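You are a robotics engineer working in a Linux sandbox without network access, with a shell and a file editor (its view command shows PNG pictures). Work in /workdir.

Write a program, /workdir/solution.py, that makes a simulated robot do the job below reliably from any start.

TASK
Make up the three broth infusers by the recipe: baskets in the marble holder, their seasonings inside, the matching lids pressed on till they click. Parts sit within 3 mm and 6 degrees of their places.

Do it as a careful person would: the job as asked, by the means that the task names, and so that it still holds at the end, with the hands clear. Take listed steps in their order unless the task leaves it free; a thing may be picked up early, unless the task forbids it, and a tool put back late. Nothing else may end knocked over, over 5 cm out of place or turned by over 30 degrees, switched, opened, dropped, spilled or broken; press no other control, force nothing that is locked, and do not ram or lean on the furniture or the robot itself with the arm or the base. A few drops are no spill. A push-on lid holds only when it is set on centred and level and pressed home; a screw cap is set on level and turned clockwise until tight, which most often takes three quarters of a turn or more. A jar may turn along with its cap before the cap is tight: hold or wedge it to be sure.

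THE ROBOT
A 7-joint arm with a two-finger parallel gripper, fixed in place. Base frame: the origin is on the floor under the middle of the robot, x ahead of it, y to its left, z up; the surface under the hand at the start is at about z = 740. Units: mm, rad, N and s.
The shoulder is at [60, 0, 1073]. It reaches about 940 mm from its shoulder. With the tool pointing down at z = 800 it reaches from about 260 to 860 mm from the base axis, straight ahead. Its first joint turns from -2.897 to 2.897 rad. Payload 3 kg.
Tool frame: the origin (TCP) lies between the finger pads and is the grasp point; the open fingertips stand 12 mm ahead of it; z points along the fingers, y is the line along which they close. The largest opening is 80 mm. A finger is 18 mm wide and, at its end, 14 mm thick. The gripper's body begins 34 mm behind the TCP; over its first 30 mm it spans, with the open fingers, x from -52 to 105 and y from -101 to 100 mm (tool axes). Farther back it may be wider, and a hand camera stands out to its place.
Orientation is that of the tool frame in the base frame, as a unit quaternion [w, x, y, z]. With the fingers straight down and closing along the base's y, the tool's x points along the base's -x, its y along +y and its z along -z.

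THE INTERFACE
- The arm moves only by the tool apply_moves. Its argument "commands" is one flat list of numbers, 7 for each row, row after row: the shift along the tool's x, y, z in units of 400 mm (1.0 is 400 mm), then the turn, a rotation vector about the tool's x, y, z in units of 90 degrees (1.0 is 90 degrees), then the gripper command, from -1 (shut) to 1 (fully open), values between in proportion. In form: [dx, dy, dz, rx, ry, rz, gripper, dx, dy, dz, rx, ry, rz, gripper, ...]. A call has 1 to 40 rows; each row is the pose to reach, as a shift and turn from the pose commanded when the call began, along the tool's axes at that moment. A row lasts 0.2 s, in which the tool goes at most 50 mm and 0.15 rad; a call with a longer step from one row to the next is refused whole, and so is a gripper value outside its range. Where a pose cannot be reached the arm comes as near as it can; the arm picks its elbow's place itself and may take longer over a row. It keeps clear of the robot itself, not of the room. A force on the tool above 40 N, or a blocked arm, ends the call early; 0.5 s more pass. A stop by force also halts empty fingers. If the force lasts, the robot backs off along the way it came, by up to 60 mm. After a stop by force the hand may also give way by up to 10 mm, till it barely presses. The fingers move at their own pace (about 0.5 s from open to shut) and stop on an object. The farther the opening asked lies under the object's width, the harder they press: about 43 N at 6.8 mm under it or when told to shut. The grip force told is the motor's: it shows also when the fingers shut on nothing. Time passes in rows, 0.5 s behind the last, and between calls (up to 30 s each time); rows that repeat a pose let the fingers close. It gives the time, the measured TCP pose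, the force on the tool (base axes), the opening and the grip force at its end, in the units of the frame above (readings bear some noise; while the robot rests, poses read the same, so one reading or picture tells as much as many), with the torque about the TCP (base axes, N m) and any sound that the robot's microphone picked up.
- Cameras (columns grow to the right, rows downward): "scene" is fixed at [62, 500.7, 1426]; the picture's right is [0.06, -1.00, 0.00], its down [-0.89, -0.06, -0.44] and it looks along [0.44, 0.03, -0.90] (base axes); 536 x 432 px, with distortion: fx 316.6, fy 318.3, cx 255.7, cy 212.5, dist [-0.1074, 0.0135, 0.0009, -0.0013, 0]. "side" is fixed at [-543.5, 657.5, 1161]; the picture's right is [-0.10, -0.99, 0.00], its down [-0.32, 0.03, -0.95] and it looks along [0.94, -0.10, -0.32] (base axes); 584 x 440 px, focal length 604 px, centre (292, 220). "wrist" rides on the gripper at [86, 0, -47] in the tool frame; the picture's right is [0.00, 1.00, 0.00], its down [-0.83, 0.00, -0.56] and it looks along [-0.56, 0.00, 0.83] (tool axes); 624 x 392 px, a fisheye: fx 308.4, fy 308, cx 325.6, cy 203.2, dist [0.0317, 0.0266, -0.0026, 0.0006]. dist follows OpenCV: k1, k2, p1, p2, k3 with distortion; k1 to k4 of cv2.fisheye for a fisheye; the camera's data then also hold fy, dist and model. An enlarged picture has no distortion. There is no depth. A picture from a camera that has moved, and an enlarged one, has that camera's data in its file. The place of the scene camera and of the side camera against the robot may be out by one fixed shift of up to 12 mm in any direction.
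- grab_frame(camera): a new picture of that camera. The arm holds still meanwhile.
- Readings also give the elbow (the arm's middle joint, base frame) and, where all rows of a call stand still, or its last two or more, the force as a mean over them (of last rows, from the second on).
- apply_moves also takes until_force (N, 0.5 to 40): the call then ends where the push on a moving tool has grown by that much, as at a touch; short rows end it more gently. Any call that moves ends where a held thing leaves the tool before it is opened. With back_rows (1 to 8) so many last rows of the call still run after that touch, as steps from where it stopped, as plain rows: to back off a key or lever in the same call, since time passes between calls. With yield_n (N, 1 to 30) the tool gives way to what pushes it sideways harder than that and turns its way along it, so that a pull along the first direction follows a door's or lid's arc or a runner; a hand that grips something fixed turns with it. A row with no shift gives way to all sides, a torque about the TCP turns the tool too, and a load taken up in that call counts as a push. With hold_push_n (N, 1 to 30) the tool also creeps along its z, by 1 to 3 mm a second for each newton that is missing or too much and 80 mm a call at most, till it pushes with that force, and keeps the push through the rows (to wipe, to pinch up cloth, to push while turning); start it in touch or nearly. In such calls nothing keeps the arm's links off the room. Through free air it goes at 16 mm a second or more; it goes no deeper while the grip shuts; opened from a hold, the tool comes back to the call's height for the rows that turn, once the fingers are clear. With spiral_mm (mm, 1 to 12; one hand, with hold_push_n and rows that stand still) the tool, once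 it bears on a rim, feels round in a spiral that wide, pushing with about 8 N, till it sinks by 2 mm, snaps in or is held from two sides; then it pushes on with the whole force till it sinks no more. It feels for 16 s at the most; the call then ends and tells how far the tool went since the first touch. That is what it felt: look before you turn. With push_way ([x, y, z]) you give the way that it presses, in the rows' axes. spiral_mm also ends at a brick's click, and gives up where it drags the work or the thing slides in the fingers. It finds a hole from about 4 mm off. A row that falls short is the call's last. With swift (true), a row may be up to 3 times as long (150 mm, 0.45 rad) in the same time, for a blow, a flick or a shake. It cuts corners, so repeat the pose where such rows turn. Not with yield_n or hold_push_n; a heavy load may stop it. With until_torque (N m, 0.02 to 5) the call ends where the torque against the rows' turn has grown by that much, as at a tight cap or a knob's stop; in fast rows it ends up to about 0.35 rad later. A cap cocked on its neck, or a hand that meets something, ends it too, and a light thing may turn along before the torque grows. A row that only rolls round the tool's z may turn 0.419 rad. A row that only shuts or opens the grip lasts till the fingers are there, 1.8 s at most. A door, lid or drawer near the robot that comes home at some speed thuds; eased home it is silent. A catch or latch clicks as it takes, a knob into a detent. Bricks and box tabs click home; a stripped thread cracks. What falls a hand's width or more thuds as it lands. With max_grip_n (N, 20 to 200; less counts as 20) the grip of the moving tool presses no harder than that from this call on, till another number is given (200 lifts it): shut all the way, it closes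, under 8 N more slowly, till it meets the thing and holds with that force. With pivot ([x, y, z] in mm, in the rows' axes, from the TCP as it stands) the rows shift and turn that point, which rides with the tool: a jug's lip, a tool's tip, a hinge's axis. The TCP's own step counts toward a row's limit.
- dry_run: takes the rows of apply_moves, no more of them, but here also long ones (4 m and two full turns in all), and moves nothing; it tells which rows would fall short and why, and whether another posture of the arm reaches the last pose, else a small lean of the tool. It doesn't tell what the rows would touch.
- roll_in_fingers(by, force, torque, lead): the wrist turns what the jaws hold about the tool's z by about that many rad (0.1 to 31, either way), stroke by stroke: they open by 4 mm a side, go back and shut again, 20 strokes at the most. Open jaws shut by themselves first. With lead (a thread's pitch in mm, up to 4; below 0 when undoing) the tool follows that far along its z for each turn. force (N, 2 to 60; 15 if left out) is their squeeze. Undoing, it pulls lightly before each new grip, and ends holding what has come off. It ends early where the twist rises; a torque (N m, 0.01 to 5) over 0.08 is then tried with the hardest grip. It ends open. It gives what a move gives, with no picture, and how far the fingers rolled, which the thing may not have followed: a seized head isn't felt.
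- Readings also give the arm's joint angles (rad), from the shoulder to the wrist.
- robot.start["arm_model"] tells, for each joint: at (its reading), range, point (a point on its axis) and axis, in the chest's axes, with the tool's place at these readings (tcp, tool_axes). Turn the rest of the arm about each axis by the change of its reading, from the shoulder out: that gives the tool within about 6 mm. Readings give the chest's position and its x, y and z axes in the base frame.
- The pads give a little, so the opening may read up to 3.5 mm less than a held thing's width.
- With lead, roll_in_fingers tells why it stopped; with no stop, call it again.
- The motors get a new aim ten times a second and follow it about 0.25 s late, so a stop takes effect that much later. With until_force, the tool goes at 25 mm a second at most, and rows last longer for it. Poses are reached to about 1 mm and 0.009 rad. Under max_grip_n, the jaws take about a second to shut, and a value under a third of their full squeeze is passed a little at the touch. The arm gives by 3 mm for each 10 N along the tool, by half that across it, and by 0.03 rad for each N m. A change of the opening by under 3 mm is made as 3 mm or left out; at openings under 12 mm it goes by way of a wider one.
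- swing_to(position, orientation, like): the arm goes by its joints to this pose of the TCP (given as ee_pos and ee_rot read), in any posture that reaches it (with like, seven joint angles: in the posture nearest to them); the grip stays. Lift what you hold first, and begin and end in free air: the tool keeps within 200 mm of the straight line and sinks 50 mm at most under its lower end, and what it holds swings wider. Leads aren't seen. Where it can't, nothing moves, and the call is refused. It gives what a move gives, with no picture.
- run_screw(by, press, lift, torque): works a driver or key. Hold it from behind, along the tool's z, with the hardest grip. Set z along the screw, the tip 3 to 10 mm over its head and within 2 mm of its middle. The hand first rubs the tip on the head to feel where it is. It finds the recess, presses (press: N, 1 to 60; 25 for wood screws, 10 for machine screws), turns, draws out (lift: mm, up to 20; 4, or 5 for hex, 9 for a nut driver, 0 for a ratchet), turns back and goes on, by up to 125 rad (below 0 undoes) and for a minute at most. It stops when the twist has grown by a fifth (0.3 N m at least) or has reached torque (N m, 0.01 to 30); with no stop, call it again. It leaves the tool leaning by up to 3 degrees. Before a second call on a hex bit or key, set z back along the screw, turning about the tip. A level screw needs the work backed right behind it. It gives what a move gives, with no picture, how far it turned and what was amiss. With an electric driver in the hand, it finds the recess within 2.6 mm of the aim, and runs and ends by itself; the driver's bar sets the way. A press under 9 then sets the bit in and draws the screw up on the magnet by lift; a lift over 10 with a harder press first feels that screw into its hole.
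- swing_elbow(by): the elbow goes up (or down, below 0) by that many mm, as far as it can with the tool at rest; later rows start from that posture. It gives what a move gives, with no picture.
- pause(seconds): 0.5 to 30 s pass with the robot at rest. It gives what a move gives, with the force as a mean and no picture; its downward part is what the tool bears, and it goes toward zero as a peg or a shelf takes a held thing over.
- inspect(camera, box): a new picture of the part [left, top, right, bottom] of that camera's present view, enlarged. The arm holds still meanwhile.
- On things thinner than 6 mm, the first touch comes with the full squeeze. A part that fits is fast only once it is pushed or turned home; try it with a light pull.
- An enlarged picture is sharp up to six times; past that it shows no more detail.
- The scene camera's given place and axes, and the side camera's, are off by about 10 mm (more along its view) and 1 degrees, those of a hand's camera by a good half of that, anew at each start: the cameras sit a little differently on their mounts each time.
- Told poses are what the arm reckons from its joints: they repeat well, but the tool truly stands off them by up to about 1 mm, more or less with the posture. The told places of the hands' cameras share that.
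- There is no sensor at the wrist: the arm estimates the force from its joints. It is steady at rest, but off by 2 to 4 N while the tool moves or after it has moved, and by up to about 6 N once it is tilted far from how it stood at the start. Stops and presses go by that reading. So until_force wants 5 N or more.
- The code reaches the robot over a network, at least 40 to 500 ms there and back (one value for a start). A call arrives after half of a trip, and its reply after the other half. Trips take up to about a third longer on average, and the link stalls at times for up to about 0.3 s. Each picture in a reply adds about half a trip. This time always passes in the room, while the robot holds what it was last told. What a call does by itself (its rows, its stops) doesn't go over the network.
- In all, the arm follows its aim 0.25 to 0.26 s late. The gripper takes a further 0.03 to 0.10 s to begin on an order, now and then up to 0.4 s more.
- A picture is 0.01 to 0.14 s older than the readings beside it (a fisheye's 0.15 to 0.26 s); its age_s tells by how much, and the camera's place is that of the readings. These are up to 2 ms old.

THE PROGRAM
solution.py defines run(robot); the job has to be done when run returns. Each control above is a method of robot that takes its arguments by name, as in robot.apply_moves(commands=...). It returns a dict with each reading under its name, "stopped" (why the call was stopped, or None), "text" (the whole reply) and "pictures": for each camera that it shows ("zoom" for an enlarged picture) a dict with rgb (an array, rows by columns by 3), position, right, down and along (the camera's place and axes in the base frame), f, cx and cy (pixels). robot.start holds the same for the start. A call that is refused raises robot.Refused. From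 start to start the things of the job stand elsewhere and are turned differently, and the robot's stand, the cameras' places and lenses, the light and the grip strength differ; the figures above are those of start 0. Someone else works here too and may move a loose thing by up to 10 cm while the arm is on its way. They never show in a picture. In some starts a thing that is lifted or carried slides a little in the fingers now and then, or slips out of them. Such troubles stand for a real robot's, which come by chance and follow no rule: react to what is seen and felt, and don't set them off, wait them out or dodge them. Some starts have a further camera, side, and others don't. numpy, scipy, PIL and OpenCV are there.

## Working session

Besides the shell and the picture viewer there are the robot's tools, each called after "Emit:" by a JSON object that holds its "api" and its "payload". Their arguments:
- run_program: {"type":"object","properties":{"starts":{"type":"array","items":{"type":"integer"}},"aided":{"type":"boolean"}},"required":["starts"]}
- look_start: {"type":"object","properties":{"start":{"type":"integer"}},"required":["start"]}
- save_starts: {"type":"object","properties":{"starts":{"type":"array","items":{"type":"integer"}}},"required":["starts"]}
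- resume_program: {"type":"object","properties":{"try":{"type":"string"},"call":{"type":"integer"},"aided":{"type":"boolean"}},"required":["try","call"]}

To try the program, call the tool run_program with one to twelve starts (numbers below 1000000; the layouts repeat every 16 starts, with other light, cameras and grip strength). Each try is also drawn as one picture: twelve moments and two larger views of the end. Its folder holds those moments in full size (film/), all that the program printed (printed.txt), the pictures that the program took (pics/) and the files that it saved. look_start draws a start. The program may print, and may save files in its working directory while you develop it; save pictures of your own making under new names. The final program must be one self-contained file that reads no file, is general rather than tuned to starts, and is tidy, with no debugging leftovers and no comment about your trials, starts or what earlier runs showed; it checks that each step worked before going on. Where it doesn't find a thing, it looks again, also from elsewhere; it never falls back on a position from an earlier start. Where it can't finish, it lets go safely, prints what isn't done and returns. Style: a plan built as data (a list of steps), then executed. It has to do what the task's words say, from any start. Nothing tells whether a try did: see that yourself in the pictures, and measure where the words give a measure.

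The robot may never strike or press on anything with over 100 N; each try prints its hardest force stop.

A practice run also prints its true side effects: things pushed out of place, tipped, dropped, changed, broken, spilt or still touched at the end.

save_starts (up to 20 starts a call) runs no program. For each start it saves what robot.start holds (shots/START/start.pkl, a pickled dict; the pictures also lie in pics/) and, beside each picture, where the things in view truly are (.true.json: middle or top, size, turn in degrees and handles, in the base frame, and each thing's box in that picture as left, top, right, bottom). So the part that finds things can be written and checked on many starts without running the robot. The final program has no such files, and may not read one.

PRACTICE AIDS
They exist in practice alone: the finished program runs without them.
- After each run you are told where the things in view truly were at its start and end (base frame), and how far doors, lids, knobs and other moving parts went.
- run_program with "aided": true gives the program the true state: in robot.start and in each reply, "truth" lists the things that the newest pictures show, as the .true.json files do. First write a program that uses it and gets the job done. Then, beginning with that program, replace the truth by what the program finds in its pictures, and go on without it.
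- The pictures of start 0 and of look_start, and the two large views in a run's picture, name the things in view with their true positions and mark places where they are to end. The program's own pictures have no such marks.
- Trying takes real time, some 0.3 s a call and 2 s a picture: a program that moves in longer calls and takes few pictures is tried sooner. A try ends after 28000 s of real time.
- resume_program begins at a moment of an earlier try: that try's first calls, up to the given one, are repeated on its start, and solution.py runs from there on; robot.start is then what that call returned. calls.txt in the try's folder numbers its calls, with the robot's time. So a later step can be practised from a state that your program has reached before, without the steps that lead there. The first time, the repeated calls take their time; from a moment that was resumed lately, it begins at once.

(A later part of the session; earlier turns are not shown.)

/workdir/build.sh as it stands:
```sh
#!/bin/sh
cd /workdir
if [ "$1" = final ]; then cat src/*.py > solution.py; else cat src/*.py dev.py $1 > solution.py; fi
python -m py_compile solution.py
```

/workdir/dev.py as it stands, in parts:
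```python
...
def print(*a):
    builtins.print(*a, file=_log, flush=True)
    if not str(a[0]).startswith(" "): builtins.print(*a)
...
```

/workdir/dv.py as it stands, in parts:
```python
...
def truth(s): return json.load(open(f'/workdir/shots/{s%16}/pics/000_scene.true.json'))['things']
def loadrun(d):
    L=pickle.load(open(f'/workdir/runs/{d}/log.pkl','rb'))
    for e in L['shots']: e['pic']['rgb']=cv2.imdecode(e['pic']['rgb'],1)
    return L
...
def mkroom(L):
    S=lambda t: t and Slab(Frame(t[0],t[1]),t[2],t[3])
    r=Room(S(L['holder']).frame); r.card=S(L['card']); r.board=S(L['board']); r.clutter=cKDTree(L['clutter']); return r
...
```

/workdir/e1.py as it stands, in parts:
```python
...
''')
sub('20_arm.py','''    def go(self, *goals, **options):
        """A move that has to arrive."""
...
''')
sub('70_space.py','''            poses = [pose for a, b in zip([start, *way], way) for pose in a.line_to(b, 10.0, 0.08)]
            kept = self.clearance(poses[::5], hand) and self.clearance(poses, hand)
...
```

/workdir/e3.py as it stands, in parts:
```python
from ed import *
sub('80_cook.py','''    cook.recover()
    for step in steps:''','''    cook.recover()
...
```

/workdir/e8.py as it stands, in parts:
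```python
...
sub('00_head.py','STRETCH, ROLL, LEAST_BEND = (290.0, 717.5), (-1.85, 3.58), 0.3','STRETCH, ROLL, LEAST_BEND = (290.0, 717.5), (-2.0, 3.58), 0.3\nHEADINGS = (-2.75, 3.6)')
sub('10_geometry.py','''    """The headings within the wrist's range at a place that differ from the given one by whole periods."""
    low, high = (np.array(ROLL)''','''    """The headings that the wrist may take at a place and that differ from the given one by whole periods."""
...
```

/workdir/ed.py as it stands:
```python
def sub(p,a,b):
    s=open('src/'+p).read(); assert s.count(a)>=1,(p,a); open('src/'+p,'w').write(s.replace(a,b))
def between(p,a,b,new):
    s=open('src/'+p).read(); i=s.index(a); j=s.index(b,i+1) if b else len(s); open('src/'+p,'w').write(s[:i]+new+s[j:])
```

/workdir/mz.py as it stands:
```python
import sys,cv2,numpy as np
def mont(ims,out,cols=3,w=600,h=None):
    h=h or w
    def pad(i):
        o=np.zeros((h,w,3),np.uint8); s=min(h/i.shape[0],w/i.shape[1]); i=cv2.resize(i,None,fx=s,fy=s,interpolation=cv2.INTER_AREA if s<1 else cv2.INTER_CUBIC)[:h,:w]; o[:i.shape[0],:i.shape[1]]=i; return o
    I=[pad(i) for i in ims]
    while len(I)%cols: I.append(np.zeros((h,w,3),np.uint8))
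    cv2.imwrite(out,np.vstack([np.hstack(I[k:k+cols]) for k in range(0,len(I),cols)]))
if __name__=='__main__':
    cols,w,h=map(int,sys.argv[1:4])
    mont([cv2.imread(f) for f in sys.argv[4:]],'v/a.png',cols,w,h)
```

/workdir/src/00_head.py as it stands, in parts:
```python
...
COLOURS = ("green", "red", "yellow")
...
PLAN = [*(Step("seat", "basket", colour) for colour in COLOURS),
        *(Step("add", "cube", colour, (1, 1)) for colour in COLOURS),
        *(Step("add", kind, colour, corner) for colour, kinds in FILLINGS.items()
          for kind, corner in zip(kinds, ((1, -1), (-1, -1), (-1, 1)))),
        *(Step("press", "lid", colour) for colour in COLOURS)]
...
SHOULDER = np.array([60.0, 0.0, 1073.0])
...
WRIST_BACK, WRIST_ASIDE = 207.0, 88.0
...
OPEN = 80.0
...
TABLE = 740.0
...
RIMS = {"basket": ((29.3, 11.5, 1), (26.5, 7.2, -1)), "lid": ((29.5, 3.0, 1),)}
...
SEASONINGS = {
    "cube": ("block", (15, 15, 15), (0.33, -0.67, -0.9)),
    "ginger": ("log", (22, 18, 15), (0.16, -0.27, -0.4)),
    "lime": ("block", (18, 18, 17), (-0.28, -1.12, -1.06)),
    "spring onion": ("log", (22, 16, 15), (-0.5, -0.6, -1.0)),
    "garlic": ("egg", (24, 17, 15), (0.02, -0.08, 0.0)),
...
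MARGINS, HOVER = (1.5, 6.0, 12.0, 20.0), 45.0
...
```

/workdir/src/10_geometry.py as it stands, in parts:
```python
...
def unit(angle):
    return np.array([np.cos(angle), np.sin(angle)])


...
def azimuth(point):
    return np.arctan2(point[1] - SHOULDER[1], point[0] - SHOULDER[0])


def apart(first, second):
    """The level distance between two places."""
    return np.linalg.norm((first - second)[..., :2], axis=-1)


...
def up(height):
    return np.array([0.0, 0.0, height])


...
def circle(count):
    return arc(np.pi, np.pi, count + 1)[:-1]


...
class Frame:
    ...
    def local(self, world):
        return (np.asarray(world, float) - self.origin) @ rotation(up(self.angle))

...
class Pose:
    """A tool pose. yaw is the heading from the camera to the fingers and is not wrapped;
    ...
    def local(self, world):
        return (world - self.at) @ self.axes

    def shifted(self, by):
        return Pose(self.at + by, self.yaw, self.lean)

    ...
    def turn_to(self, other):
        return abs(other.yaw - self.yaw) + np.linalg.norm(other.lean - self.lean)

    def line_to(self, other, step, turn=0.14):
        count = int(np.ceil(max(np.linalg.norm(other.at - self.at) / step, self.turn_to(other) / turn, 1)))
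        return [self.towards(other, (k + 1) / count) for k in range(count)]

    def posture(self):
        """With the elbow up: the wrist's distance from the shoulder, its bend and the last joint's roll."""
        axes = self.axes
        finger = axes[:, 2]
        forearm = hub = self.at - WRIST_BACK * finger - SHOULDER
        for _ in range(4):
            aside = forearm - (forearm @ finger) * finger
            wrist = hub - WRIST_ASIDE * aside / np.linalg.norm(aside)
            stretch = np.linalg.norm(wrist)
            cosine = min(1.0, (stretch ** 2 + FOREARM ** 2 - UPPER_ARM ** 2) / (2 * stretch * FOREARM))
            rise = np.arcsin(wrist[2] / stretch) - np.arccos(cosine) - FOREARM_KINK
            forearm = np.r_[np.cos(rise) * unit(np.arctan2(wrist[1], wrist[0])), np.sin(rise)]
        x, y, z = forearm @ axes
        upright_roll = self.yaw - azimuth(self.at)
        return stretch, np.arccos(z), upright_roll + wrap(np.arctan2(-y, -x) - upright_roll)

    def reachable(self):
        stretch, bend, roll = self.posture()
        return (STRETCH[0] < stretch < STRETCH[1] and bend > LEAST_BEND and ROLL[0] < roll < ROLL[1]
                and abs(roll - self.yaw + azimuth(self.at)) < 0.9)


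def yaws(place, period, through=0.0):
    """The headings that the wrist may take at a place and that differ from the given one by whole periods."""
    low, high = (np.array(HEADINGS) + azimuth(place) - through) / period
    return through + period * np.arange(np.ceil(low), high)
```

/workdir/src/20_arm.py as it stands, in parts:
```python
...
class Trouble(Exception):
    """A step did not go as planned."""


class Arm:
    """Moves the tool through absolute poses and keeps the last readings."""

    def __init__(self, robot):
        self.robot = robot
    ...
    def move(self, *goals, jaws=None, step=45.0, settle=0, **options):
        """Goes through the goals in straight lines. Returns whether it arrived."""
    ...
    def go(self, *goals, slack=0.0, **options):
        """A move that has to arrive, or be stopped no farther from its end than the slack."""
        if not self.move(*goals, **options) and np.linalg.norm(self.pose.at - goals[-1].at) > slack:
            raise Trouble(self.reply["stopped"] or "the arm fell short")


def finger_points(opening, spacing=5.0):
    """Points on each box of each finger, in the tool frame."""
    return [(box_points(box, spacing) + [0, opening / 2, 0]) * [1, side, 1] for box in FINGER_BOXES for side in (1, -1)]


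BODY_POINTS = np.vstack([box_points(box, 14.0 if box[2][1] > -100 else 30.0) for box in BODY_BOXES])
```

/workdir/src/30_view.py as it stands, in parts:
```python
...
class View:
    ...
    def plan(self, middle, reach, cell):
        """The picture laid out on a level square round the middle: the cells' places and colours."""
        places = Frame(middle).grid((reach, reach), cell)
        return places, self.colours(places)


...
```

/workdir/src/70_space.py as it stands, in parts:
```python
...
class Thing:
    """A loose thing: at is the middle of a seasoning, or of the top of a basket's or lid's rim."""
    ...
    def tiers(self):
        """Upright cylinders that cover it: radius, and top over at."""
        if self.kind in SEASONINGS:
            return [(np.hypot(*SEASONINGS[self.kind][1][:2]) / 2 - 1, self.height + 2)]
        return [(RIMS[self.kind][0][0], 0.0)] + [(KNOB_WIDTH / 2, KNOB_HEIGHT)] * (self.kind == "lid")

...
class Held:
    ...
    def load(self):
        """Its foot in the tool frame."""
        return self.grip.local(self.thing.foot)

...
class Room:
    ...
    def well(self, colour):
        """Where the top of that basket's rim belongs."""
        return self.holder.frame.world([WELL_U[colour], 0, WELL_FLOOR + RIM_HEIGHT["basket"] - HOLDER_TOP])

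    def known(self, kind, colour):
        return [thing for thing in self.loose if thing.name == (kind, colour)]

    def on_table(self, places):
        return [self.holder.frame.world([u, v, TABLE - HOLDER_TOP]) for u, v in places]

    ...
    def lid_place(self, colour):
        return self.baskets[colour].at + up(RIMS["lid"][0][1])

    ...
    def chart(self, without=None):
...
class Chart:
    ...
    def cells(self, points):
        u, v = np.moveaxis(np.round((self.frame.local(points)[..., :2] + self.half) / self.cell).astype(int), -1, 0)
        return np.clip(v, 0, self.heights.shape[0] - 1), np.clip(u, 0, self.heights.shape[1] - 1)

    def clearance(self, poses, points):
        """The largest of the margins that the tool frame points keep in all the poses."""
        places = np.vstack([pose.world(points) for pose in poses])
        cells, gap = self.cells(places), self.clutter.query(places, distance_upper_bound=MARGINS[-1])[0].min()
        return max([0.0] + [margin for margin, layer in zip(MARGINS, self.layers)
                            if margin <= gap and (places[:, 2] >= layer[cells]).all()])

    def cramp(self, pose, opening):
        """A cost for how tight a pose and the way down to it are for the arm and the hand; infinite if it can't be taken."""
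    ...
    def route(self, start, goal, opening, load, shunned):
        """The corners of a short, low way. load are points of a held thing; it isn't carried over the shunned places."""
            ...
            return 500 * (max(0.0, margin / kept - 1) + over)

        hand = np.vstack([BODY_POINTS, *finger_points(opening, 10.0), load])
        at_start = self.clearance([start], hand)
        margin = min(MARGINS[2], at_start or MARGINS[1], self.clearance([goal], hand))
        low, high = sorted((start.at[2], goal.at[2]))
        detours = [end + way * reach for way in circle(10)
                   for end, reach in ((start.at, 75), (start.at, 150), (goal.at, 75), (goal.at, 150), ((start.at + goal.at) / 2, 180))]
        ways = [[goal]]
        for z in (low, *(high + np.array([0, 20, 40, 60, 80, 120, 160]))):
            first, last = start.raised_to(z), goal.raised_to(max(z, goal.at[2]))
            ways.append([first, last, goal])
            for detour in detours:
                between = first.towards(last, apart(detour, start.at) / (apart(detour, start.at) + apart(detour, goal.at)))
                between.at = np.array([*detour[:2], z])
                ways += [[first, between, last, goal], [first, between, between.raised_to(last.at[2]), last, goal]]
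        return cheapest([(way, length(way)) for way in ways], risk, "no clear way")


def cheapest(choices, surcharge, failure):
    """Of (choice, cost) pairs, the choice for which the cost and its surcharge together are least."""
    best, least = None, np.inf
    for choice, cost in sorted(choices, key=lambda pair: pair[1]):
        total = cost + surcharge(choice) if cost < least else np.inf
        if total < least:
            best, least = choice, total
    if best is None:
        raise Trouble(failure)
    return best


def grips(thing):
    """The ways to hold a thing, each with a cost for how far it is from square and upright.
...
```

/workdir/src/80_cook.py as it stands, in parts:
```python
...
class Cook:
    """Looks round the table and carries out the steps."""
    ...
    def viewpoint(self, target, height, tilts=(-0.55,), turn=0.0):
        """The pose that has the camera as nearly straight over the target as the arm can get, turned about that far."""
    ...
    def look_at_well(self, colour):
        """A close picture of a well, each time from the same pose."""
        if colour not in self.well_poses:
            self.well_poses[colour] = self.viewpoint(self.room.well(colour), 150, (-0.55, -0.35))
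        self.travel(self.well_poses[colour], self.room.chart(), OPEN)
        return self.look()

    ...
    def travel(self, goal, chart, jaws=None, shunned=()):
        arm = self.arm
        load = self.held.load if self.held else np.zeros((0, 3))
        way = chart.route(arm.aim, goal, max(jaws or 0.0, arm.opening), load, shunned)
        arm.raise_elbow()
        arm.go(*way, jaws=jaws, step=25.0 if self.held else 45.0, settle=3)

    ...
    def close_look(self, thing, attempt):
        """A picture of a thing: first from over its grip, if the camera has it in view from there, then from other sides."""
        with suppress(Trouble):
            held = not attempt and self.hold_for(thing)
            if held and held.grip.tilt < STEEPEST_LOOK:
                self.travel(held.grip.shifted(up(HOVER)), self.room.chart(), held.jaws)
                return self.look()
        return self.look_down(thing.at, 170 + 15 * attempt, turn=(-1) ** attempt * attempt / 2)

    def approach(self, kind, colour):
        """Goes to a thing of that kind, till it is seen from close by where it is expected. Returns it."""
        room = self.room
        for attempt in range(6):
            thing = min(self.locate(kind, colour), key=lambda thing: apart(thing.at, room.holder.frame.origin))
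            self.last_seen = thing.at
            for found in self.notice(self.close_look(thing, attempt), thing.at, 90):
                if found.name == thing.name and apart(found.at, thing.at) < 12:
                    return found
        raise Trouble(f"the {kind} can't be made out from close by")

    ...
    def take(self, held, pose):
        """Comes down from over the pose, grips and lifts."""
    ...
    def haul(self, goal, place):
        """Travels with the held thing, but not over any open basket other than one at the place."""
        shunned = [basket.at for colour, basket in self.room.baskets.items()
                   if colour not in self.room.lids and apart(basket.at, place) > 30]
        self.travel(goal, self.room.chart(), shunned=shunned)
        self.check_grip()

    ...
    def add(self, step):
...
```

```bash
cd /workdir && cat fake.py; cat plan.py; cat lids.py
```

```text
"""Kinematic dry run of the whole plan with true places."""
from plan import *
import sys,copy
class R:
    Refused=KeyError
    start=dict(ee_pos=[356.5,329,1066.9],ee_rot=[0,0,1,0],opening=80.,grasp_force=0,wrist_force=[0,0,0])
class FArm(Arm):
    def __init__(s): s.jaws=OPEN; s.clicks=0; s.aim=Pose(np.array([400.,400,1000]),0.8); s.w=0; s.reply=R.start; s.path=0
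    pose=property(lambda s:s.aim); opening=property(lambda s:max(s.jaws,s.w)); gripping=property(lambda s:s.jaws<s.w)
    def send(s,rows,**o):
        for r in rows:
            st,b,ro=r.posture()
            if st>719 or not -2.07<ro<3.64: s.bad.append((round(st),round(b,2),round(ro,2)))
        s.aim=rows[-1]; return True
    def pinch(s,w): s.jaws=w-3
    def sink_to(s,g,sl): s.go(g)
    def press_home(s,g): s.go(g); return True
    def raise_elbow(s): pass
class F(Cook):
    def __init__(s,room):
        s.arm=FArm(); s.arm.bad=[]; s.room=room; s.mount=np.zeros(6); s.wanted=[0]*30; s.held=s.taken=s.last_seen=None; s.well_poses={}; s.clicked=set(); s.notes=[]
    def look(s): return None
    def notice(s,*a): return list(s.room.loose)
    def measure_held(s): pass
    def check_grip(s): s.arm.w=s.held.thing.width
    def release(s): s.arm.w=0; s.arm.jaws=s.held.thing.width+2; Cook.release(s)
    def approach(s,k,c):
        h=Cook.approach(s,k,c); p=h.grip; ch=s.room.chart(without=h.thing); m=ch.clearance([p],BODY_POINTS); y=p.yaw-azimuth(p.at); sd=p.lean@unit(p.yaw+np.pi/2)
        if m<12 or y<-1.85 or p.tilt>.35 or abs(sd)>.01: s.notes.append(f"{k}{c[:1]} r{apart(h.thing.at,SHOULDER):.0f} y{y:.2f} t{p.tilt:.1f} s{sd:.2f} m{m}")
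        return h
    def seated(s,st): s.look_at_well(st.colour); s.room.baskets[st.colour]=Thing('basket',st.colour,s.room.well(st.colour)); return True
    def added(s,st): s.look_at_well(st.colour); return True
    def pressed(s,st): s.look_at_well(st.colour); s.room.lids[st.colour]=Thing('lid',st.colour,s.room.lid_place(st.colour)); return True
def fullworld(s):
    room,own=world(s)
    for c,p in LIDS.get(s,{}).items(): room.loose.append(Thing('lid',c,np.r_[p,750.]))
    return room,own
LIDS=pickle.load(open('lids.pkl','rb')) if os.path.exists('lids.pkl') else {}
def play(room,steps=PLAN):
    c=F(room)
    for st in steps:
        if not any(t.name==(st.kind,st.colour if st.kind in RIMS else '') for t in room.loose): continue
        try:
            getattr(c,st.action)(st); {"seat":c.seated,"add":c.added,"press":c.pressed}[st.action](st)
        except Trouble as t:
            c.notes.append(f"!!{st.kind}{st.colour[0]}: {t}"); c.held=None; c.arm.w=0; c.arm.aim=Pose(np.array([400.,400,1000]),0.8)
            if st.action=='seat': c.seated(st)
        if c.arm.bad: c.notes.append(f"?{st.kind}{st.colour[0]} {c.arm.bad[0]}"); c.arm.bad=[]
    return c.notes
import builtins
exec("def print(*a):\n if not str(a[0]).startswith(' '): builtins.print(*a)",Cook.look.__globals__)
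if __name__=='__main__':
    for s in map(int,sys.argv[1:]):
        room,own=fullworld(s); builtins.print(s,'*'*own,' | '.join(play(room)),flush=True)
from dv import *
NAMES={'bouillon cube':'cube','ginger chunk':'ginger','lime chunk':'lime','spring onion chunk':'spring onion','small peeled clove':'garlic','lemongrass chunk':'lemongrass','red cherry pepper':'chilli','carrot chunk':'carrot','mushroom cap':'mushroom','small shallot':'shallot'}
import os
def world(s):
    T=truth(s); things=[]
    for t in T:
        c=np.array(t['centre'],float); n=t['name']; h=np.radians(t['yaw'])
        if n in NAMES: things.append(Thing(NAMES[n],'',np.r_[c[:2],752+SEASONINGS[NAMES[n]][1][2]/2],h))
        elif 'basket' in n: things.append(Thing('basket',n.split()[0],np.r_[c[:2],795]))
        elif 'lid' in n: things.append(Thing('lid',n.split()[0],np.r_[c[:2],750]))
    F={t.kind:t for t in things}; cls=F['carrot'].at[1]>600
    own=[d for d in sorted(glob.glob(f'runs/*_start*/log.pkl')) if int(d.split('/')[1][:3])>=17 and int(d.split('start')[1].split('/')[0])%16==s and os.path.getsize(d)>1e6]
    run=own[-1].split('/')[1] if own else '017_start4' if cls else '017_start2'
    room=mkroom(loadrun(run))
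    if not own:
        a=F['carrot'].heading; mid=(F['carrot'].at+F['ginger'].at)/2
        room.board=Slab(Frame(np.r_[mid[:2],752],a),(-93,93),(-128,128))
    room.loose=things
    return room,bool(own)
def best(room,th):
    ch=room.chart(without=th)
    G=list(grips(th))
    try: p=ch.roomiest(G,th.jaws,'')
    except Trouble: return np.inf,None,ch,0
    return [c for q,c in G if q is p][0]+ch.cramp(p,th.jaws),p,ch,1
if __name__=='__main__':
  for s in range(16):
    room,own=world(s); out=[]
    for st in PLAN:
        c=[t for t in room.loose if t.name==(st.kind,st.colour if st.kind in RIMS else '')]
        if not c: continue
        th=min(c,key=lambda t:apart(t.at,room.holder.frame.origin))
        cst,p,ch,n=best(room,th); room.loose.remove(th)
        if cst>3.5: out.append(f"{th.kind}{th.colour[:1]} r{apart(th.at,SHOULDER):.0f} c{cst:.1f}"+(f" y{p.yaw-azimuth(p.at):.1f} t{p.tilt:.1f} s{p.lean@unit(p.yaw+np.pi/2):.2f} m{ch.clearance([p],BODY_POINTS):.0f}" if n else ''))
    print(s,'*'*own,' | '.join(out))
from dv import *
import os
out={}
for d in sorted(glob.glob('runs/*_start*/log.pkl')):
    r=d.split('/')[1]; s=int(r.split('start')[1])%16
    if int(r[:3])<17 or s in out and len(out[s])==2: continue
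    L=loadrun(r)
    if 'holder' not in L: continue
    room=mkroom(L); res={}
    for k,e in enumerate(L['shots'][:14]):
        if not e['mount'].any() or e['step']: continue
        v,p,_=shotview(L,k)
        for c in ('red','green'):
            for g in spot_rims(v,'lid',c,np.r_[v.at[:2],750],330):
                g=room.rest(v,g,10)
                if g is None or g[2]>751: continue
                top,sh=fit_rim(v,'lid',c,g,5.)
                if sh>0.8 and c not in res: res[c]=v.level(top,750)[:2]
    if res: out[s]=res
pickle.dump(out,open('lids.pkl','wb')); print({s:len(r) for s,r in out.items()})
```

```bash
cd /workdir && cat > fake.py <<'EOF'
"""Kinematic dry run of the whole plan. fake.py SEED N MOVE layouts..."""
from dv import *
import sys,os,re,builtins,time
NAMES={'bouillon cube':'cube','ginger chunk':'ginger','lime chunk':'lime','spring onion chunk':'spring onion','small peeled clove':'garlic','lemongrass chunk':'lemongrass','red cherry pepper':'chilli','carrot chunk':'carrot','mushroom cap':'mushroom','small shallot':'shallot'}
def worlds():
    if os.path.exists('worlds.pkl'): return pickle.load(open('worlds.pkl','rb'))
    out={}
    for d in sorted(glob.glob('runs/*_start*/log.pkl')):
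        r=d.split('/')[1]; s=int(r.split('start')[1])
        if int(r[:3])<54: continue
        L=pickle.load(open(d,'rb')); L.pop('shots')
        if 'holder' not in L: continue
        txt=open(f'runs/{r}/log.txt').read().split('==')[0]; lids={}
        for c,x,y in re.findall(r'(red|green)lid@(-?\d+),(-?\d+)',txt): lids[c]=(float(x),float(y))
        if len(lids)==2: out.setdefault(s%16,[]).append((L,lids))
    pickle.dump(out,open('worlds.pkl','wb')); return out
W=worlds()
def world(s,rng):
    L,lids=W[s][rng.integers(len(W[s]))]; room=mkroom(L); n=lambda: np.r_[rng.normal(0,1,2),0]
    for t in truth(s):
        c=np.array(t['centre'],float); k=t['name']; h=np.radians(t['yaw'])+rng.normal(0,.05)
        if k in NAMES: room.loose.append(Thing(NAMES[k],'',np.r_[c[:2],752+SEASONINGS[NAMES[k]][1][2]/2]+n(),h))
        else: room.loose.append(Thing(k.split()[2],k.split()[0],np.r_[c[:2],795 if 'basket' in k else 750]+n()))
    for c,p in lids.items(): room.loose.append(Thing('lid',c,np.r_[p,750.]+n()))
    return room
class FArm(Arm):
    def __init__(s): s.jaws=OPEN; s.clicks=0; s.aim=Pose(np.array([400.,400,1000]),0.8); s.w=0; s.reply=dict(grasp_force=10); s.bad=[]; s.top=0
    pose=property(lambda s:s.aim); opening=property(lambda s:max(s.jaws,s.w))
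    def send(s,rows,**o):
        for r in rows:
            st,b,ro=r.posture()
            if st>719 or not -2.07<ro<3.64: s.bad.append((round(st),round(b,2),round(ro,2)))
            if s.w: s.top=max(s.top,r.at[2])
        s.aim=rows[-1].shifted(np.random.normal(0,.4,3)); return True
    def pinch(s,w): s.jaws=w-3; return True
    def sink_to(s,g,sl): s.go(g)
    def press_home(s,g): s.go(g); return True
    def raise_elbow(s): pass
class F(Cook):
    def __init__(s,room):
        s.arm=FArm(); s.room=room; s.mount=np.zeros(6); s.wanted=[0]*30; s.held=s.taken=s.last_seen=None; s.well_poses={}; s.clicked=set(); s.notes=[]
    def look(s): return None
    def notice(s,*a): return list(s.room.loose)
    def measure_held(s): pass
    def check_grip(s): s.arm.w=s.held.width
    def release(s): s.arm.w=0; s.arm.jaws=s.held.width+2; Cook.release(s)
    def seated(s,st): s.look_at_well(st.colour); s.room.baskets[st.colour]=Thing('basket',st.colour,s.room.well(st.colour)); return True
    def added(s,st): s.look_at_well(st.colour); return True
    def pressed(s,st): s.look_at_well(st.colour); s.room.lids[st.colour]=Thing('lid',st.colour,s.room.lid_place(st.colour)); return True
def shove(room,th,rng):
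    ch=room.chart(without=th)
    for _ in range(200):
        at=th.at+np.r_[rng.uniform(40,100)*unit(rng.uniform(0,7)),0]; base=th.at[2]-th.height
        P=at+np.vstack([circle(24)*r for r in (th.tiers[0][0]+8,th.tiers[0][0]/2)]); H=ch.heights[ch.cells(P)]
        if apart(at,SHOULDER)<885 and np.ptp(H)<1 and H[0]<=base+1 and ch.clutter.query(at)[0]>40:
            at[2]=H[0]+th.height; th.at=at; return
def play(room,rng,move):
    c=F(room); tops=[]
    for st in PLAN:
        if move and not ((st.kind in RIMS) == (move==1)):
            th=min(room.known(st.kind,st.colour if st.kind in RIMS else ''),key=lambda t:apart(t.at,room.holder.frame.origin)); room.loose.remove(th)
            if st.action=='seat': room.baskets[st.colour]=Thing('basket',st.colour,room.well(st.colour))
            continue
        th=min(room.known(st.kind,st.colour if st.kind in RIMS else ''),key=lambda t:apart(t.at,room.holder.frame.origin))
        if move: shove(room,th,rng)
        state=pickle.dumps((vars(c.arm.aim),[vars(t) for t in room.loose],list(room.baskets),list(room.lids)))
        try:
            c.arm.top=0; getattr(c,st.action)(st); {"seat":c.seated,"add":c.added,"press":c.pressed}[st.action](st); tops.append(c.arm.top)
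        except Trouble as t:
            c.notes.append(f"!!{st.kind}{st.colour[0]} {room.holder.frame.local(th.at)[:2].round()} r{apart(th.at,SHOULDER):.0f}{' held'*bool(c.held)}: {t}"); c.held=None; c.arm.w=0; c.arm.aim=Pose(np.array([400.,400,1000]),0.8)
            if th in room.loose: room.loose.remove(th)
            if st.action=='seat': c.seated(st)
        if c.arm.bad: c.notes.append(f"?{st.kind}{st.colour[0]} {c.arm.bad[0]}"); c.arm.bad=[]
    return c.notes,max(tops)
if __name__=='__main__':
    seed,n,move,*S=map(int,sys.argv[1:])
    for s in S or sorted(W):
        for k in range(n):
            rng=np.random.default_rng([seed+k,s]); np.random.seed(seed+k); t=time.time(); notes,top=play(world(s,rng),rng,move)
            print(s,seed+k,f"top{top:.0f} {time.time()-t:.0f}s",' | '.join(notes),flush=True)
EOF
rm -f worlds.pkl; python -c "
from fake import *
print({s:len(w) for s,w in sorted(W.items())})"; (python fake.py 0 3 0 14 > f1.txt &  python fake.py 0 1 0 1 2 9 > f2.txt; wait); cat f1.txt f2.txt
```

```text
{0: 2, 1: 3, 2: 4, 3: 3, 4: 4, 5: 3, 6: 4, 7: 2, 8: 3, 9: 3, 10: 3, 11: 2, 12: 1, 13: 1, 14: 1, 15: 2}
14 0 top910 15s 
14 1 top910 14s 
14 2 top910 15s 
1 0 top869 15s 
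2 0 top898 16s 
9 0 top918 14s 
```

```bash
cd /workdir && cat > t54.py <<'EOF'
from dv import *
import time
L=loadrun('062_start30'); room=mkroom(L)
for c in COLOURS: room.baskets[c]=Thing('basket',c,room.well(c))
for c in ('green','red'): room.lids[c]=Thing('lid',c,room.lid_place(c))
start=Pose(*L['shots'][-1]['pose'])
for at in ([906,-111],[906.4,-110.6],[905.6,-111.4],[905.6,-110.6]):
    th=Thing('lid','yellow',np.array([*at,750.])); room.loose=[th]
    ch=room.chart(without=th)
    h=cheapest([(h,cost+0.25*h.grip.turn_to(start)) for h,cost in grips(th)],lambda h: ch.cramp(h.grip,h.jaws),'x'); g=h.grip.shifted(up(HOVER))
    ch=room.chart(); hand=np.vstack([BODY_POINTS,*finger_points(80,10.)])
    print('grip',g.at,round(g.yaw-azimuth(g.at),2),round(g.tilt,2),np.array(g.posture()),'clear', ch.clearance([start],hand), ch.clearance([g],hand))
    class A: aim=start
    c=Cook.__new__(Cook); c.arm=A; c.room=room
    v=c.viewpoint(th.at,170); print(' view',v.at,round(v.yaw-azimuth(v.at),2),round(v.tilt,2),np.array(v.posture()))
    for goal in (g,v):
        t=time.time()
        try: print('  ',[p.at.round() for p in ch.route(start,goal,80,np.zeros((0,3)),())],round(time.time()-t,1))
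        except Trouble as e: print('  ',e, time.time()-t)
EOF
python t54.py
```

```text
grip [ 904.75 -111.72  812.05] 0.66 0.5 [703.67   0.69   1.03] clear 20.0 6.0
 view [815.5 -92.7 827.5] 2.99 -0.72 [685.68   0.31   2.85]
   [array([665., 126., 881.]), array([740., 126., 881.]), array([ 905., -112.,  881.]), array([ 905., -112.,  812.])] 0.2
   no clear way 8.111703872680664
grip [ 905.15 -111.32  812.05] 0.65 0.5 [703.96   0.69   1.03] clear 20.0 6.0
 view [815.9  -92.33 827.5 ] 2.99 -0.72 [685.95   0.31   2.85]
   [array([665., 126., 881.]), array([740., 126., 881.]), array([ 905., -111.,  881.]), array([ 905., -111.,  812.])] 0.1
   no clear way 6.8302223682403564
grip [ 904.35 -112.12  812.05] 0.66 0.5 [703.38   0.69   1.03] clear 20.0 6.0
 view [815.1  -93.08 827.5 ] 2.99 -0.72 [685.42   0.31   2.85]
   [array([665., 126., 881.]), array([740., 126., 881.]), array([ 904., -112.,  881.]), array([ 904., -112.,  812.])] 0.1
   no clear way 8.01129150390625
grip [ 904.35 -111.32  812.05] 0.65 0.5 [703.23   0.69   1.03] clear 20.0 6.0
 view [815.1  -92.32 827.5 ] 2.99 -0.72 [685.27   0.31   2.85]
   [array([665., 126., 881.]), array([740., 126., 881.]), array([ 904., -111.,  881.]), array([ 904., -111.,  812.])] 0.1
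   no clear way 6.832916736602783
```

```bash
cd /workdir && python - <<'EOF'
import pickle
s=pickle.load(open('shots/0/start.pkl','rb'))
m=s['arm_model']
print([j['range'] for j in (m['joints'] if isinstance(m,dict) and 'joints' in m else m)] if not isinstance(m,dict) or 'joints' in m else m)
EOF
cat runs/06[02]_*/log.txt | grep -o "\[[-0-9. ]*\]\( stopped.*\| heard.*\|\)$" | awk '{gsub(/[][]/,""); if (NF>=7) print $6}' | sort -n | uniq -c | head -5; cat runs/06[02]_*/log.txt | grep -c "out of reach"
```

```text
{'at': [0.83689, -0.30857, 0.00052, 2.41554, 0.00052, 1.03498, 0.83706], 'range': [[-2.86234, 2.86234], [-1.72788, 1.72788], [-2.86234, 2.86234], [0.10472, 3.03687], [-2.86234, 2.86234], [-0.57596, 3.12414], [-3.64774, 2.07694]], 'point': [[60.0, 0.0, 0.0], [60.0, 0.0, 0.0], [-4.3, -71.3, 301.1], [48.3, -12.9, 326.1], [297.5, 263.7, 200.9], [297.5, 263.7, 200.9], [356.4, 329.1, 93.9]], 'axis': [[0.0, 0.0, 1.0], [-0.7426, 0.6698, 0.0], [-0.2034, -0.2255, 0.9528], [-0.743, 0.6693, -0.0002], [0.5755, 0.6387, -0.5107], [-0.7428, 0.6695, 0.0003], [-0.0003, 0.0, -1.0]], 'slides': [False, False, False, False, False, False, False], 'tcp': [356.4, 329.1, -6.1], 'tool_axes': [[-1.0, -0.0002, 0.0003], [-0.0002, 1.0, 0.0], [-0.0003, 0.0, -1.0]]}
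      6 0.2
    105 0.3
    409 0.4
    585 0.5
    353 0.6
0
```

```bash
cd /workdir && cat > e4.py <<'EOF'
from ed import *
sub('70_space.py','''        ways = [[goal]]
''','''        upright = [Pose(np.r_[SHOULDER[:2] + 560 * unit(azimuth(end.at)), TABLE + 180], end.yaw) for end in (start, goal)]
        ways = [[goal]]
''')
sub('70_space.py','''            ways.append([first, last, goal])
''','''            ways += [[first, last, goal], [first, *upright, goal], [first, *upright, last, goal]]
''')
sub('70_space.py','raise Trouble(failure)','raise NoRoom(failure)')
sub('20_arm.py','''    """A step did not go as planned."""

''','''    """A step did not go as planned."""


class NoRoom(Trouble):
    """No pose or way was found; nothing has moved."""

''')
sub('80_cook.py','''        with suppress(Trouble):
            held = not attempt''','''        with suppress(NoRoom):
            held = not attempt''')
sub('80_cook.py','''            for found in self.notice(self.close_look(thing, attempt), thing.at, 90):
                if found.name == thing.name and apart(found.at, thing.at) < 12:
                    return found
''','''            with suppress(NoRoom):
                for found in self.notice(self.close_look(thing, attempt), thing.at, 90):
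                    if found.name == thing.name and apart(found.at, thing.at) < 12:
                        return found
''')
EOF
python e4.py && python t54.py | tail -4; (python fake.py 10 2 1 0 1 2 3 4 5 6 7 > f1.txt &  python fake.py 10 2 1 8 9 10 11 12 13 14 15 > f2.txt; wait); cat f1.txt f2.txt
```

```text
grip [ 904.35 -111.32  812.05] 0.65 0.5 [703.23   0.69   1.03] clear 20.0 6.0
 view [815.1  -92.32 827.5 ] 2.99 -0.72 [685.27   0.31   2.85]
   [array([665., 126., 881.]), array([740., 126., 881.]), array([ 904., -111.,  881.]), array([ 904., -111.,  812.])] 0.1
   no clear way 8.308452367782593
0 10 top878 5s 
0 11 top898 5s 
1 10 top869 5s 
1 11 top869 5s 
2 10 top878 5s 
2 11 top878 5s 
3 10 top918 5s 
3 11 top898 5s 
4 10 top870 4s 
4 11 top870 5s 
5 10 top878 5s 
5 11 top878 5s 
6 10 top898 5s 
6 11 top898 4s 
7 10 top878 12s 
7 11 top878 6s 
8 10 top878 5s 
8 11 top878 5s 
9 10 top878 6s 
9 11 top958 6s 
10 10 top878 5s 
10 11 top870 5s 
11 10 top878 5s 
11 11 top898 5s 
12 10 top869 5s 
12 11 top870 5s 
13 10 top878 5s 
13 11 top869 5s 
14 10 top868 5s 
14 11 top890 5s 
15 10 top878 6s 
15 11 top878 6s 
```

```bash
cd /workdir && cat >> t54.py <<'EOF'
up_=[Pose(np.r_[SHOULDER[:2] + 560 * unit(azimuth(e.at)), TABLE + 180], e.yaw) for e in (start, v)]
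for p in up_[1].line_to(v,20.,0.1): print(p.at.round(),np.array(p.posture()),p.reachable(),ch.clearance([p],hand))
EOF
sed -i 's/for at in (.*):/for at in ([906,-111],):/' t54.py; python t54.py | tail -16
```

```text
grip [ 904.75 -111.72  812.05] 0.66 0.5 [703.67   0.69   1.03] clear 20.0 6.0
 view [815.5 -92.7 827.5] 2.99 -0.72 [685.68   0.31   2.85]
   [array([665., 126., 881.]), array([740., 126., 881.]), array([ 905., -112.,  881.]), array([ 905., -112.,  812.])] 0.2
   no clear way 8.884778261184692
[632. -70. 912.] [478.24   0.64   2.98] True 20.0
[649. -72. 905.] [482.12   0.56   2.97] True 20.0
[666. -74. 897.] [486.85   0.47   2.95] True 20.0
[682. -76. 889.] [492.53   0.39   2.93] True 20.0
[699. -78. 881.] [499.31   0.31   2.9 ] True 20.0
[716. -80. 874.] [507.45   0.23   2.85] False 20.0
[732. -82. 866.] [517.98   0.16   2.8 ] False 20.0
[749. -85. 858.] [542.91   0.13   2.97] False 20.0
[766. -87. 851.] [607.26   0.24   3.14] False 20.0
[782. -89. 843.] [659.59   0.35   3.02] True 20.0
[799. -91. 835.] [677.17   0.35   2.93] True 20.0
[816. -93. 828.] [685.68   0.31   2.85] True 20.0
```

```bash
cd /workdir && cat > e5.py <<'EOF'
from ed import *
sub('10_geometry.py','''            wrist = hub - WRIST_ASIDE * aside / np.linalg.norm(aside)
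''','''            wrist = hub - WRIST_ASIDE * aside / np.copysign(np.linalg.norm(aside), aside[:2] @ hub[:2])
''')
EOF
python e5.py && python t54.py | head -4; cat > t55.py <<'EOF'
from dv import *
import re
n=bad=0; E=[]
for d in sorted(glob.glob('runs/06[02]_start*/log.pkl')):
    L=pickle.load(open(d,'rb'))
    for e in L['shots']:
        p=Pose(*e['pose']); n+=1
        if not p.reachable(): bad+=1; E.append((d[5:16],e['n'],np.array(p.posture()).round(2),round(p.tilt,2)))
print(n,bad); [print(e) for e in E if e[2][1]<0.29 or e[2][1]>0.31]
EOF
python t55.py | head -20
```

```text
grip [ 904.75 -111.72  812.05] 0.66 0.5 [703.67   0.69   1.03] clear 20.0 6.0
 view [849.39 -74.28 831.52] 2.44 -0.62 [641.8    0.44   1.67]
   [array([665., 126., 881.]), array([740., 126., 881.]), array([ 905., -112.,  881.]), array([ 905., -112.,  812.])] 0.2
   [array([849., -74., 832.])] 0.0
1096 5
```

```bash
cd /workdir; (python fake.py 20 1 0 > f1.txt; python fake.py 30 2 1 >> f1.txt) & python fake.py 40 2 2 > f2.txt; wait; grep -c . f1.txt f2.txt; grep -h '[!?]' f1.txt f2.txt | cut -c1-250; cat f1.txt f2.txt | awk '{print $3}' | sort | uniq -c | tr '\n' ' '
```

```text
f1.txt:48
f2.txt:32
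0 41 top838 10s !!cubeg [-170.   40.] r793: no room to grip the cube | !!spring oniony [-350. -226.] r681: no room to grip the spring onion | !!gingery [-325.    2.] r836: no room to grip the ginger
1 40 top840 13s !!chillir [-324.  -40.] r762: no room to grip the chilli
2 40 top840 10s !!cubey [-386.   65.] r883: no room to grip the cube
4 40 top840 9s !!cubeg [-219.  120.] r885: no room to grip the cube
6 40 top900 13s !!chillir [-281.  -65.] r754: no room to grip the chilli
7 40 top840 10s !!cubeg [-161.   48.] r795: no room to grip the cube
8 40 top840 10s !!lemongrassr [-231. -232.] r593: no room to grip the lemongrass
8 41 top840 10s !!cubey [-383.  -29.] r846: no room to grip the cube | !!lemongrassr [-210. -230.] r582: no room to grip the lemongrass
9 41 top839 10s !!cubeg [-178.   55.] r809: no room to grip the cube | !!cubey [-390.    2.] r874: no room to grip the cube
10 40 top839 15s !!cubey [-406.  -13.] r873: no room to grip the cube
11 41 top860 13s !!spring oniony [-308. -271.] r618: no room to grip the spring onion
12 40 top840 11s !!cubey [-440.  -32.] r881: no room to grip the cube | !!lemongrassr [-276. -162.] r675: no room to grip the lemongrass
12 41 top860 11s !!cubey [-423.  -29.] r872: no room to grip the cube
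14 40 top840 15s !!cubeg [-190.   46.] r773: no room to grip the cube
14 41 top840 16s !!cubey [-444.   14.] r878: no room to grip the cube | !!shallotg [-463.   -3.] r877: no room to grip the shallot
      2 top838       2 top839      19 top840       2 top841       4 top860       2 top867       7 top869       4 top870       1 top871      18 top878       1 top880       3 top890       1 top897       6 top898       2 top900       1 top910       3 top918       1 top930       1 top958 
```

```bash
cd /workdir && cat > t56.py <<'EOF'
import re,glob,math
n=0
for f in sorted(glob.glob('runs/*_start*/log.txt')):
    r=f.split('/')[1]
    if int(r[:3])<16: continue
    txt=open(f).read()
    if 'dropped at' in txt: continue
    n+=1; pos={}; step=''; lost=False
    for l in txt.split('\n'):
        if '==' in l: step=l.strip()[3:40]; lost=False
        if 'left the tool' in l: lost=True
        if 'notice +' in l:
            for name,x,y in re.findall(r'([a-z]+(?: onion)?)@(-?\d+),(-?\d+)',l.split('|')[0]):
                p=(int(x),int(y))
                if step and name in pos and name!='cube' and not lost and 25<math.dist(p,pos[name])<130: print(r,step,'|',name,pos[name],p,round(math.dist(p,pos[name])))
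                if step and name=='cube': print(r,step,'| cube',p)
                pos[name]=p
print(n)
EOF
python t56.py | tail -30
```

```text
055_start10 seat the basket of the green infuser  | greenbasket (406, 434) (360, 468) 57
056_start10 seat the basket of the green infuser  | greenbasket (406, 434) (317, 454) 91
056_start20 add the cube of the yellow infuser cp | cube (239, 856)
056_start28 seat the basket of the green infuser  | greenbasket (459, 363) (411, 345) 51
056_start28 add the cube of the yellow infuser cp | cube (164, 840)
056_start6 seat the basket of the red infuser cp | redbasket (658, 528) (698, 615) 96
056_start9 seat the basket of the red infuser cp | redbasket (622, 592) (643, 543) 53
062_start30 add the cube of the green infuser cpu | cube (761, 363)
062_start30 add the cube of the red infuser cpu 2 | cube (765, 425)
062_start32 seat the basket of the red infuser cp | redbasket (674, 529) (738, 541) 65
062_start39 add the cube of the yellow infuser cp | cube (222, 827)
102
```

```bash
cd /workdir && cat > x9.py <<'EOF'
# ---- experiment: lids turned over on purpose; no food
PLAN = [s for s in PLAN if s.action != "add"]
_fetch, _flipped = Cook.fetch, set()
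def _xfetch(c, kind, colour):
    if kind != "lid" or colour in _flipped or colour == "yellow": return _fetch(c, kind, colour)
    _flipped.add(colour)
    thing = c.approach(kind, colour); chart = c.room.chart(without=thing); best = None
    for held, cost in sorted(grips(thing), key=lambda p: -abs(p[0].grip.tilt)):
        if abs(held.grip.tilt) < 0.65 or chart.cramp(held.grip, held.jaws) > 3: continue
        for spot in c.room.on_table([(0, -190), (100, -190)] if colour == "green" else [(-40, -200), (160, -200)]):
            for yaw in yaws(spot, np.pi / 6):
                p = Pose(spot + up(42), yaw, (held.grip.tilt - np.copysign(1.85, held.grip.tilt)) * unit(yaw))
                if best is None and chart.cramp(p, 40) < 5 and p.world(held.load)[:, 2].min() > TABLE + 2: best = held, p
        if best: break
    held, p = best
    c.travel(held.grip.shifted(up(HOVER)), c.room.chart(), held.jaws); c.room.loose.remove(thing); c.take(held, held.grip)
    c.haul(p.shifted(up(HOVER)), p.at); c.arm.move(p, step=8.0)
    c.arm.move(c.arm.aim, jaws=OPEN, settle=3); c.arm.move(c.arm.aim.shifted(up(50))); c.arm.move(c.arm.aim, jaws=0.0)
    raise Trouble("dropped at flip")
Cook.fetch = _xfetch
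EOF
./build.sh x9.py
```

```text
(no output)
```

Emit:
{"api": "run_program", "payload": {"starts": [4,2]}}

```text
start 4: the program crashed; ended at 138 s after 69 calls; force stops 0; side effects: none; picture: runs/063_start4/film.png
truly, at the start (base frame, mm): yellow infuser basket middle [586.0, 431.0, 767.0], turned -38.0 degrees; bouillon cube middle [240.0, 855.0, 759.0], turned -73.0 degrees; ginger chunk middle [225.0, 772.0, 760.0], turned -60.0 degrees; lime chunk middle [211.0, 688.0, 761.0], turned -47.0 degrees; spring onion chunk middle [93.0, 752.0, 760.0], turned -34.0 degrees; red infuser basket middle [638.0, 498.0, 767.0], turned -32.0 degrees; bouillon cube middle [275.0, 806.0, 759.0], turned -71.0 degrees; small peeled clove middle [142.0, 786.0, 760.0], turned -58.0 degrees; lemongrass chunk middle [162.0, 654.0, 759.0], turned -45.0 degrees; red cherry pepper middle [260.0, 723.0, 760.0], turned -32.0 degrees; green infuser basket middle [448.0, 330.0, 767.0], turned -23.0 degrees; bouillon cube middle [309.0, 757.0, 759.0], turned -69.0 degrees; carrot chunk middle [176.0, 737.0, 759.0], turned -56.0 degrees; mushroom cap middle [127.0, 703.0, 760.0], turned -43.0 degrees; small shallot middle [191.0, 821.0, 760.0], turned -80.0 degrees; yellow infuser lid middle [764.0, 447.0, 755.0], turned -31.0 degrees
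truly, at the end (base frame, mm): yellow infuser basket middle [370.0, 656.0, 777.0], turned -38.0 degrees; bouillon cube middle [240.0, 855.0, 759.0], turned -73.0 degrees; ginger chunk middle [225.0, 772.0, 760.0], turned -60.0 degrees; lime chunk middle [211.0, 688.0, 761.0], turned -47.0 degrees; spring onion chunk middle [93.0, 752.0, 760.0], turned -34.0 degrees; red infuser basket middle [435.0, 591.0, 777.0], turned -33.0 degrees; bouillon cube middle [275.0, 806.0, 759.0], turned -71.0 degrees; small peeled clove middle [142.0, 786.0, 760.0], turned -58.0 degrees; lemongrass chunk middle [162.0, 654.0, 759.0], turned -45.0 degrees; red cherry pepper middle [260.0, 723.0, 760.0], turned -32.0 degrees; green infuser basket middle [501.0, 526.0, 777.0], turned -23.0 degrees; bouillon cube middle [309.0, 757.0, 759.0], turned -69.0 degrees; carrot chunk middle [176.0, 737.0, 759.0], turned -56.0 degrees; mushroom cap middle [127.0, 703.0, 760.0], turned -43.0 degrees; small shallot middle [191.0, 821.0, 760.0], turned -80.0 degrees; yellow infuser lid middle [764.0, 447.0, 755.0], turned -31.0 degrees
Traceback (most recent call last):
  File "solution.py", line 1571, in run
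    try: _run(robot)
         ~~~~^^^^^^^
  File "solution.py", line 1507, in run
    while steps and cook.carry_out(steps[0]):
                    ~~~~~~~~~~~~~~^^^^^^^^^^
  File "solution.py", line 1537, in _dcarry
    return _carry_out(self, step)
  File "solution.py", line 1493, in carry_out
    do(step)
    ~~^^^^^^
  File "solution.py", line 1457, in press
    self.fetch(step.kind, step.colour)
    ~~~~~~~~~~^^^^^^^^^^^^^^^^^^^^^^^^
  File "solution.py", line 1593, in _xfetch
    held, p = best
    ^^^^^^^
TypeError: cannot unpack non-iterable NoneType object

start 2: the program crashed; ended at 151 s after 71 calls; force stops 0; side effects: none; picture: runs/063_start2/film.png
truly, at the start (base frame, mm): yellow infuser basket middle [723.0, -107.0, 767.0], turned -96.0 degrees; bouillon cube middle [765.0, 444.0, 759.0], turned -120.0 degrees; ginger chunk middle [694.0, 398.0, 760.0], turned -107.0 degrees; lime chunk middle [623.0, 351.0, 761.0], turned -94.0 degrees; spring onion chunk middle [589.0, 481.0, 760.0], turned -81.0 degrees; red infuser basket middle [917.0, -81.0, 767.0], turned -112.0 degrees; bouillon cube middle [752.0, 385.0, 759.0], turned -118.0 degrees; small peeled clove middle [647.0, 468.0, 760.0], turned -105.0 degrees; lemongrass chunk middle [564.0, 364.0, 759.0], turned -92.0 degrees; red cherry pepper middle [681.0, 339.0, 760.0], turned -79.0 degrees; green infuser basket middle [528.0, -55.0, 767.0], turned -95.0 degrees; bouillon cube middle [740.0, 326.0, 759.0], turned -116.0 degrees; carrot chunk middle [635.0, 410.0, 759.0], turned -103.0 degrees; mushroom cap middle [576.0, 422.0, 760.0], turned -90.0 degrees; small shallot middle [706.0, 456.0, 760.0], turned -127.0 degrees; yellow infuser lid middle [888.0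, -169.0, 755.0], turned -87.0 degrees
truly, at the end (base frame, mm): yellow infuser basket middle [726.0, 202.0, 777.0], turned -96.0 degrees; bouillon cube middle [765.0, 444.0, 759.0], turned -120.0 degrees; ginger chunk middle [694.0, 398.0, 760.0], turned -107.0 degrees; lime chunk middle [623.0, 351.0, 761.0], turned -94.0 degrees; spring onion chunk middle [589.0, 481.0, 760.0], turned -81.0 degrees; red infuser basket middle [727.0, 110.0, 777.0], turned -7.0 degrees; bouillon cube middle [752.0, 385.0, 759.0], turned -118.0 degrees; small peeled clove middle [647.0, 468.0, 760.0], turned -105.0 degrees; lemongrass chunk middle [564.0, 364.0, 759.0], turned -92.0 degrees; red cherry pepper middle [681.0, 339.0, 760.0], turned -79.0 degrees; green infuser basket middle [726.0, 18.0, 777.0], turned -95.0 degrees; bouillon cube middle [740.0, 326.0, 759.0], turned -116.0 degrees; carrot chunk middle [635.0, 410.0, 759.0], turned -103.0 degrees; mushroom cap middle [576.0, 422.0, 760.0], turned -90.0 degrees; small shallot middle [706.0, 456.0, 760.0], turned -127.0 degrees; yellow infuser lid middle [888.0, -169.0, 755.0], turned -87.0 degrees
Traceback (most recent call last):
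  File "solution.py", line 1571, in run
    try: _run(robot)
         ~~~~^^^^^^^
  File "solution.py", line 1507, in run
    while steps and cook.carry_out(steps[0]):
                    ~~~~~~~~~~~~~~^^^^^^^^^^
  File "solution.py", line 1537, in _dcarry
    return _carry_out(self, step)
  File "solution.py", line 1493, in carry_out
    do(step)
    ~~^^^^^^
  File "solution.py", line 1457, in press
    self.fetch(step.kind, step.colour)
    ~~~~~~~~~~^^^^^^^^^^^^^^^^^^^^^^^^
  File "solution.py", line 1593, in _xfetch
    held, p = best
    ^^^^^^^
TypeError: cannot unpack non-iterable NoneType object
```

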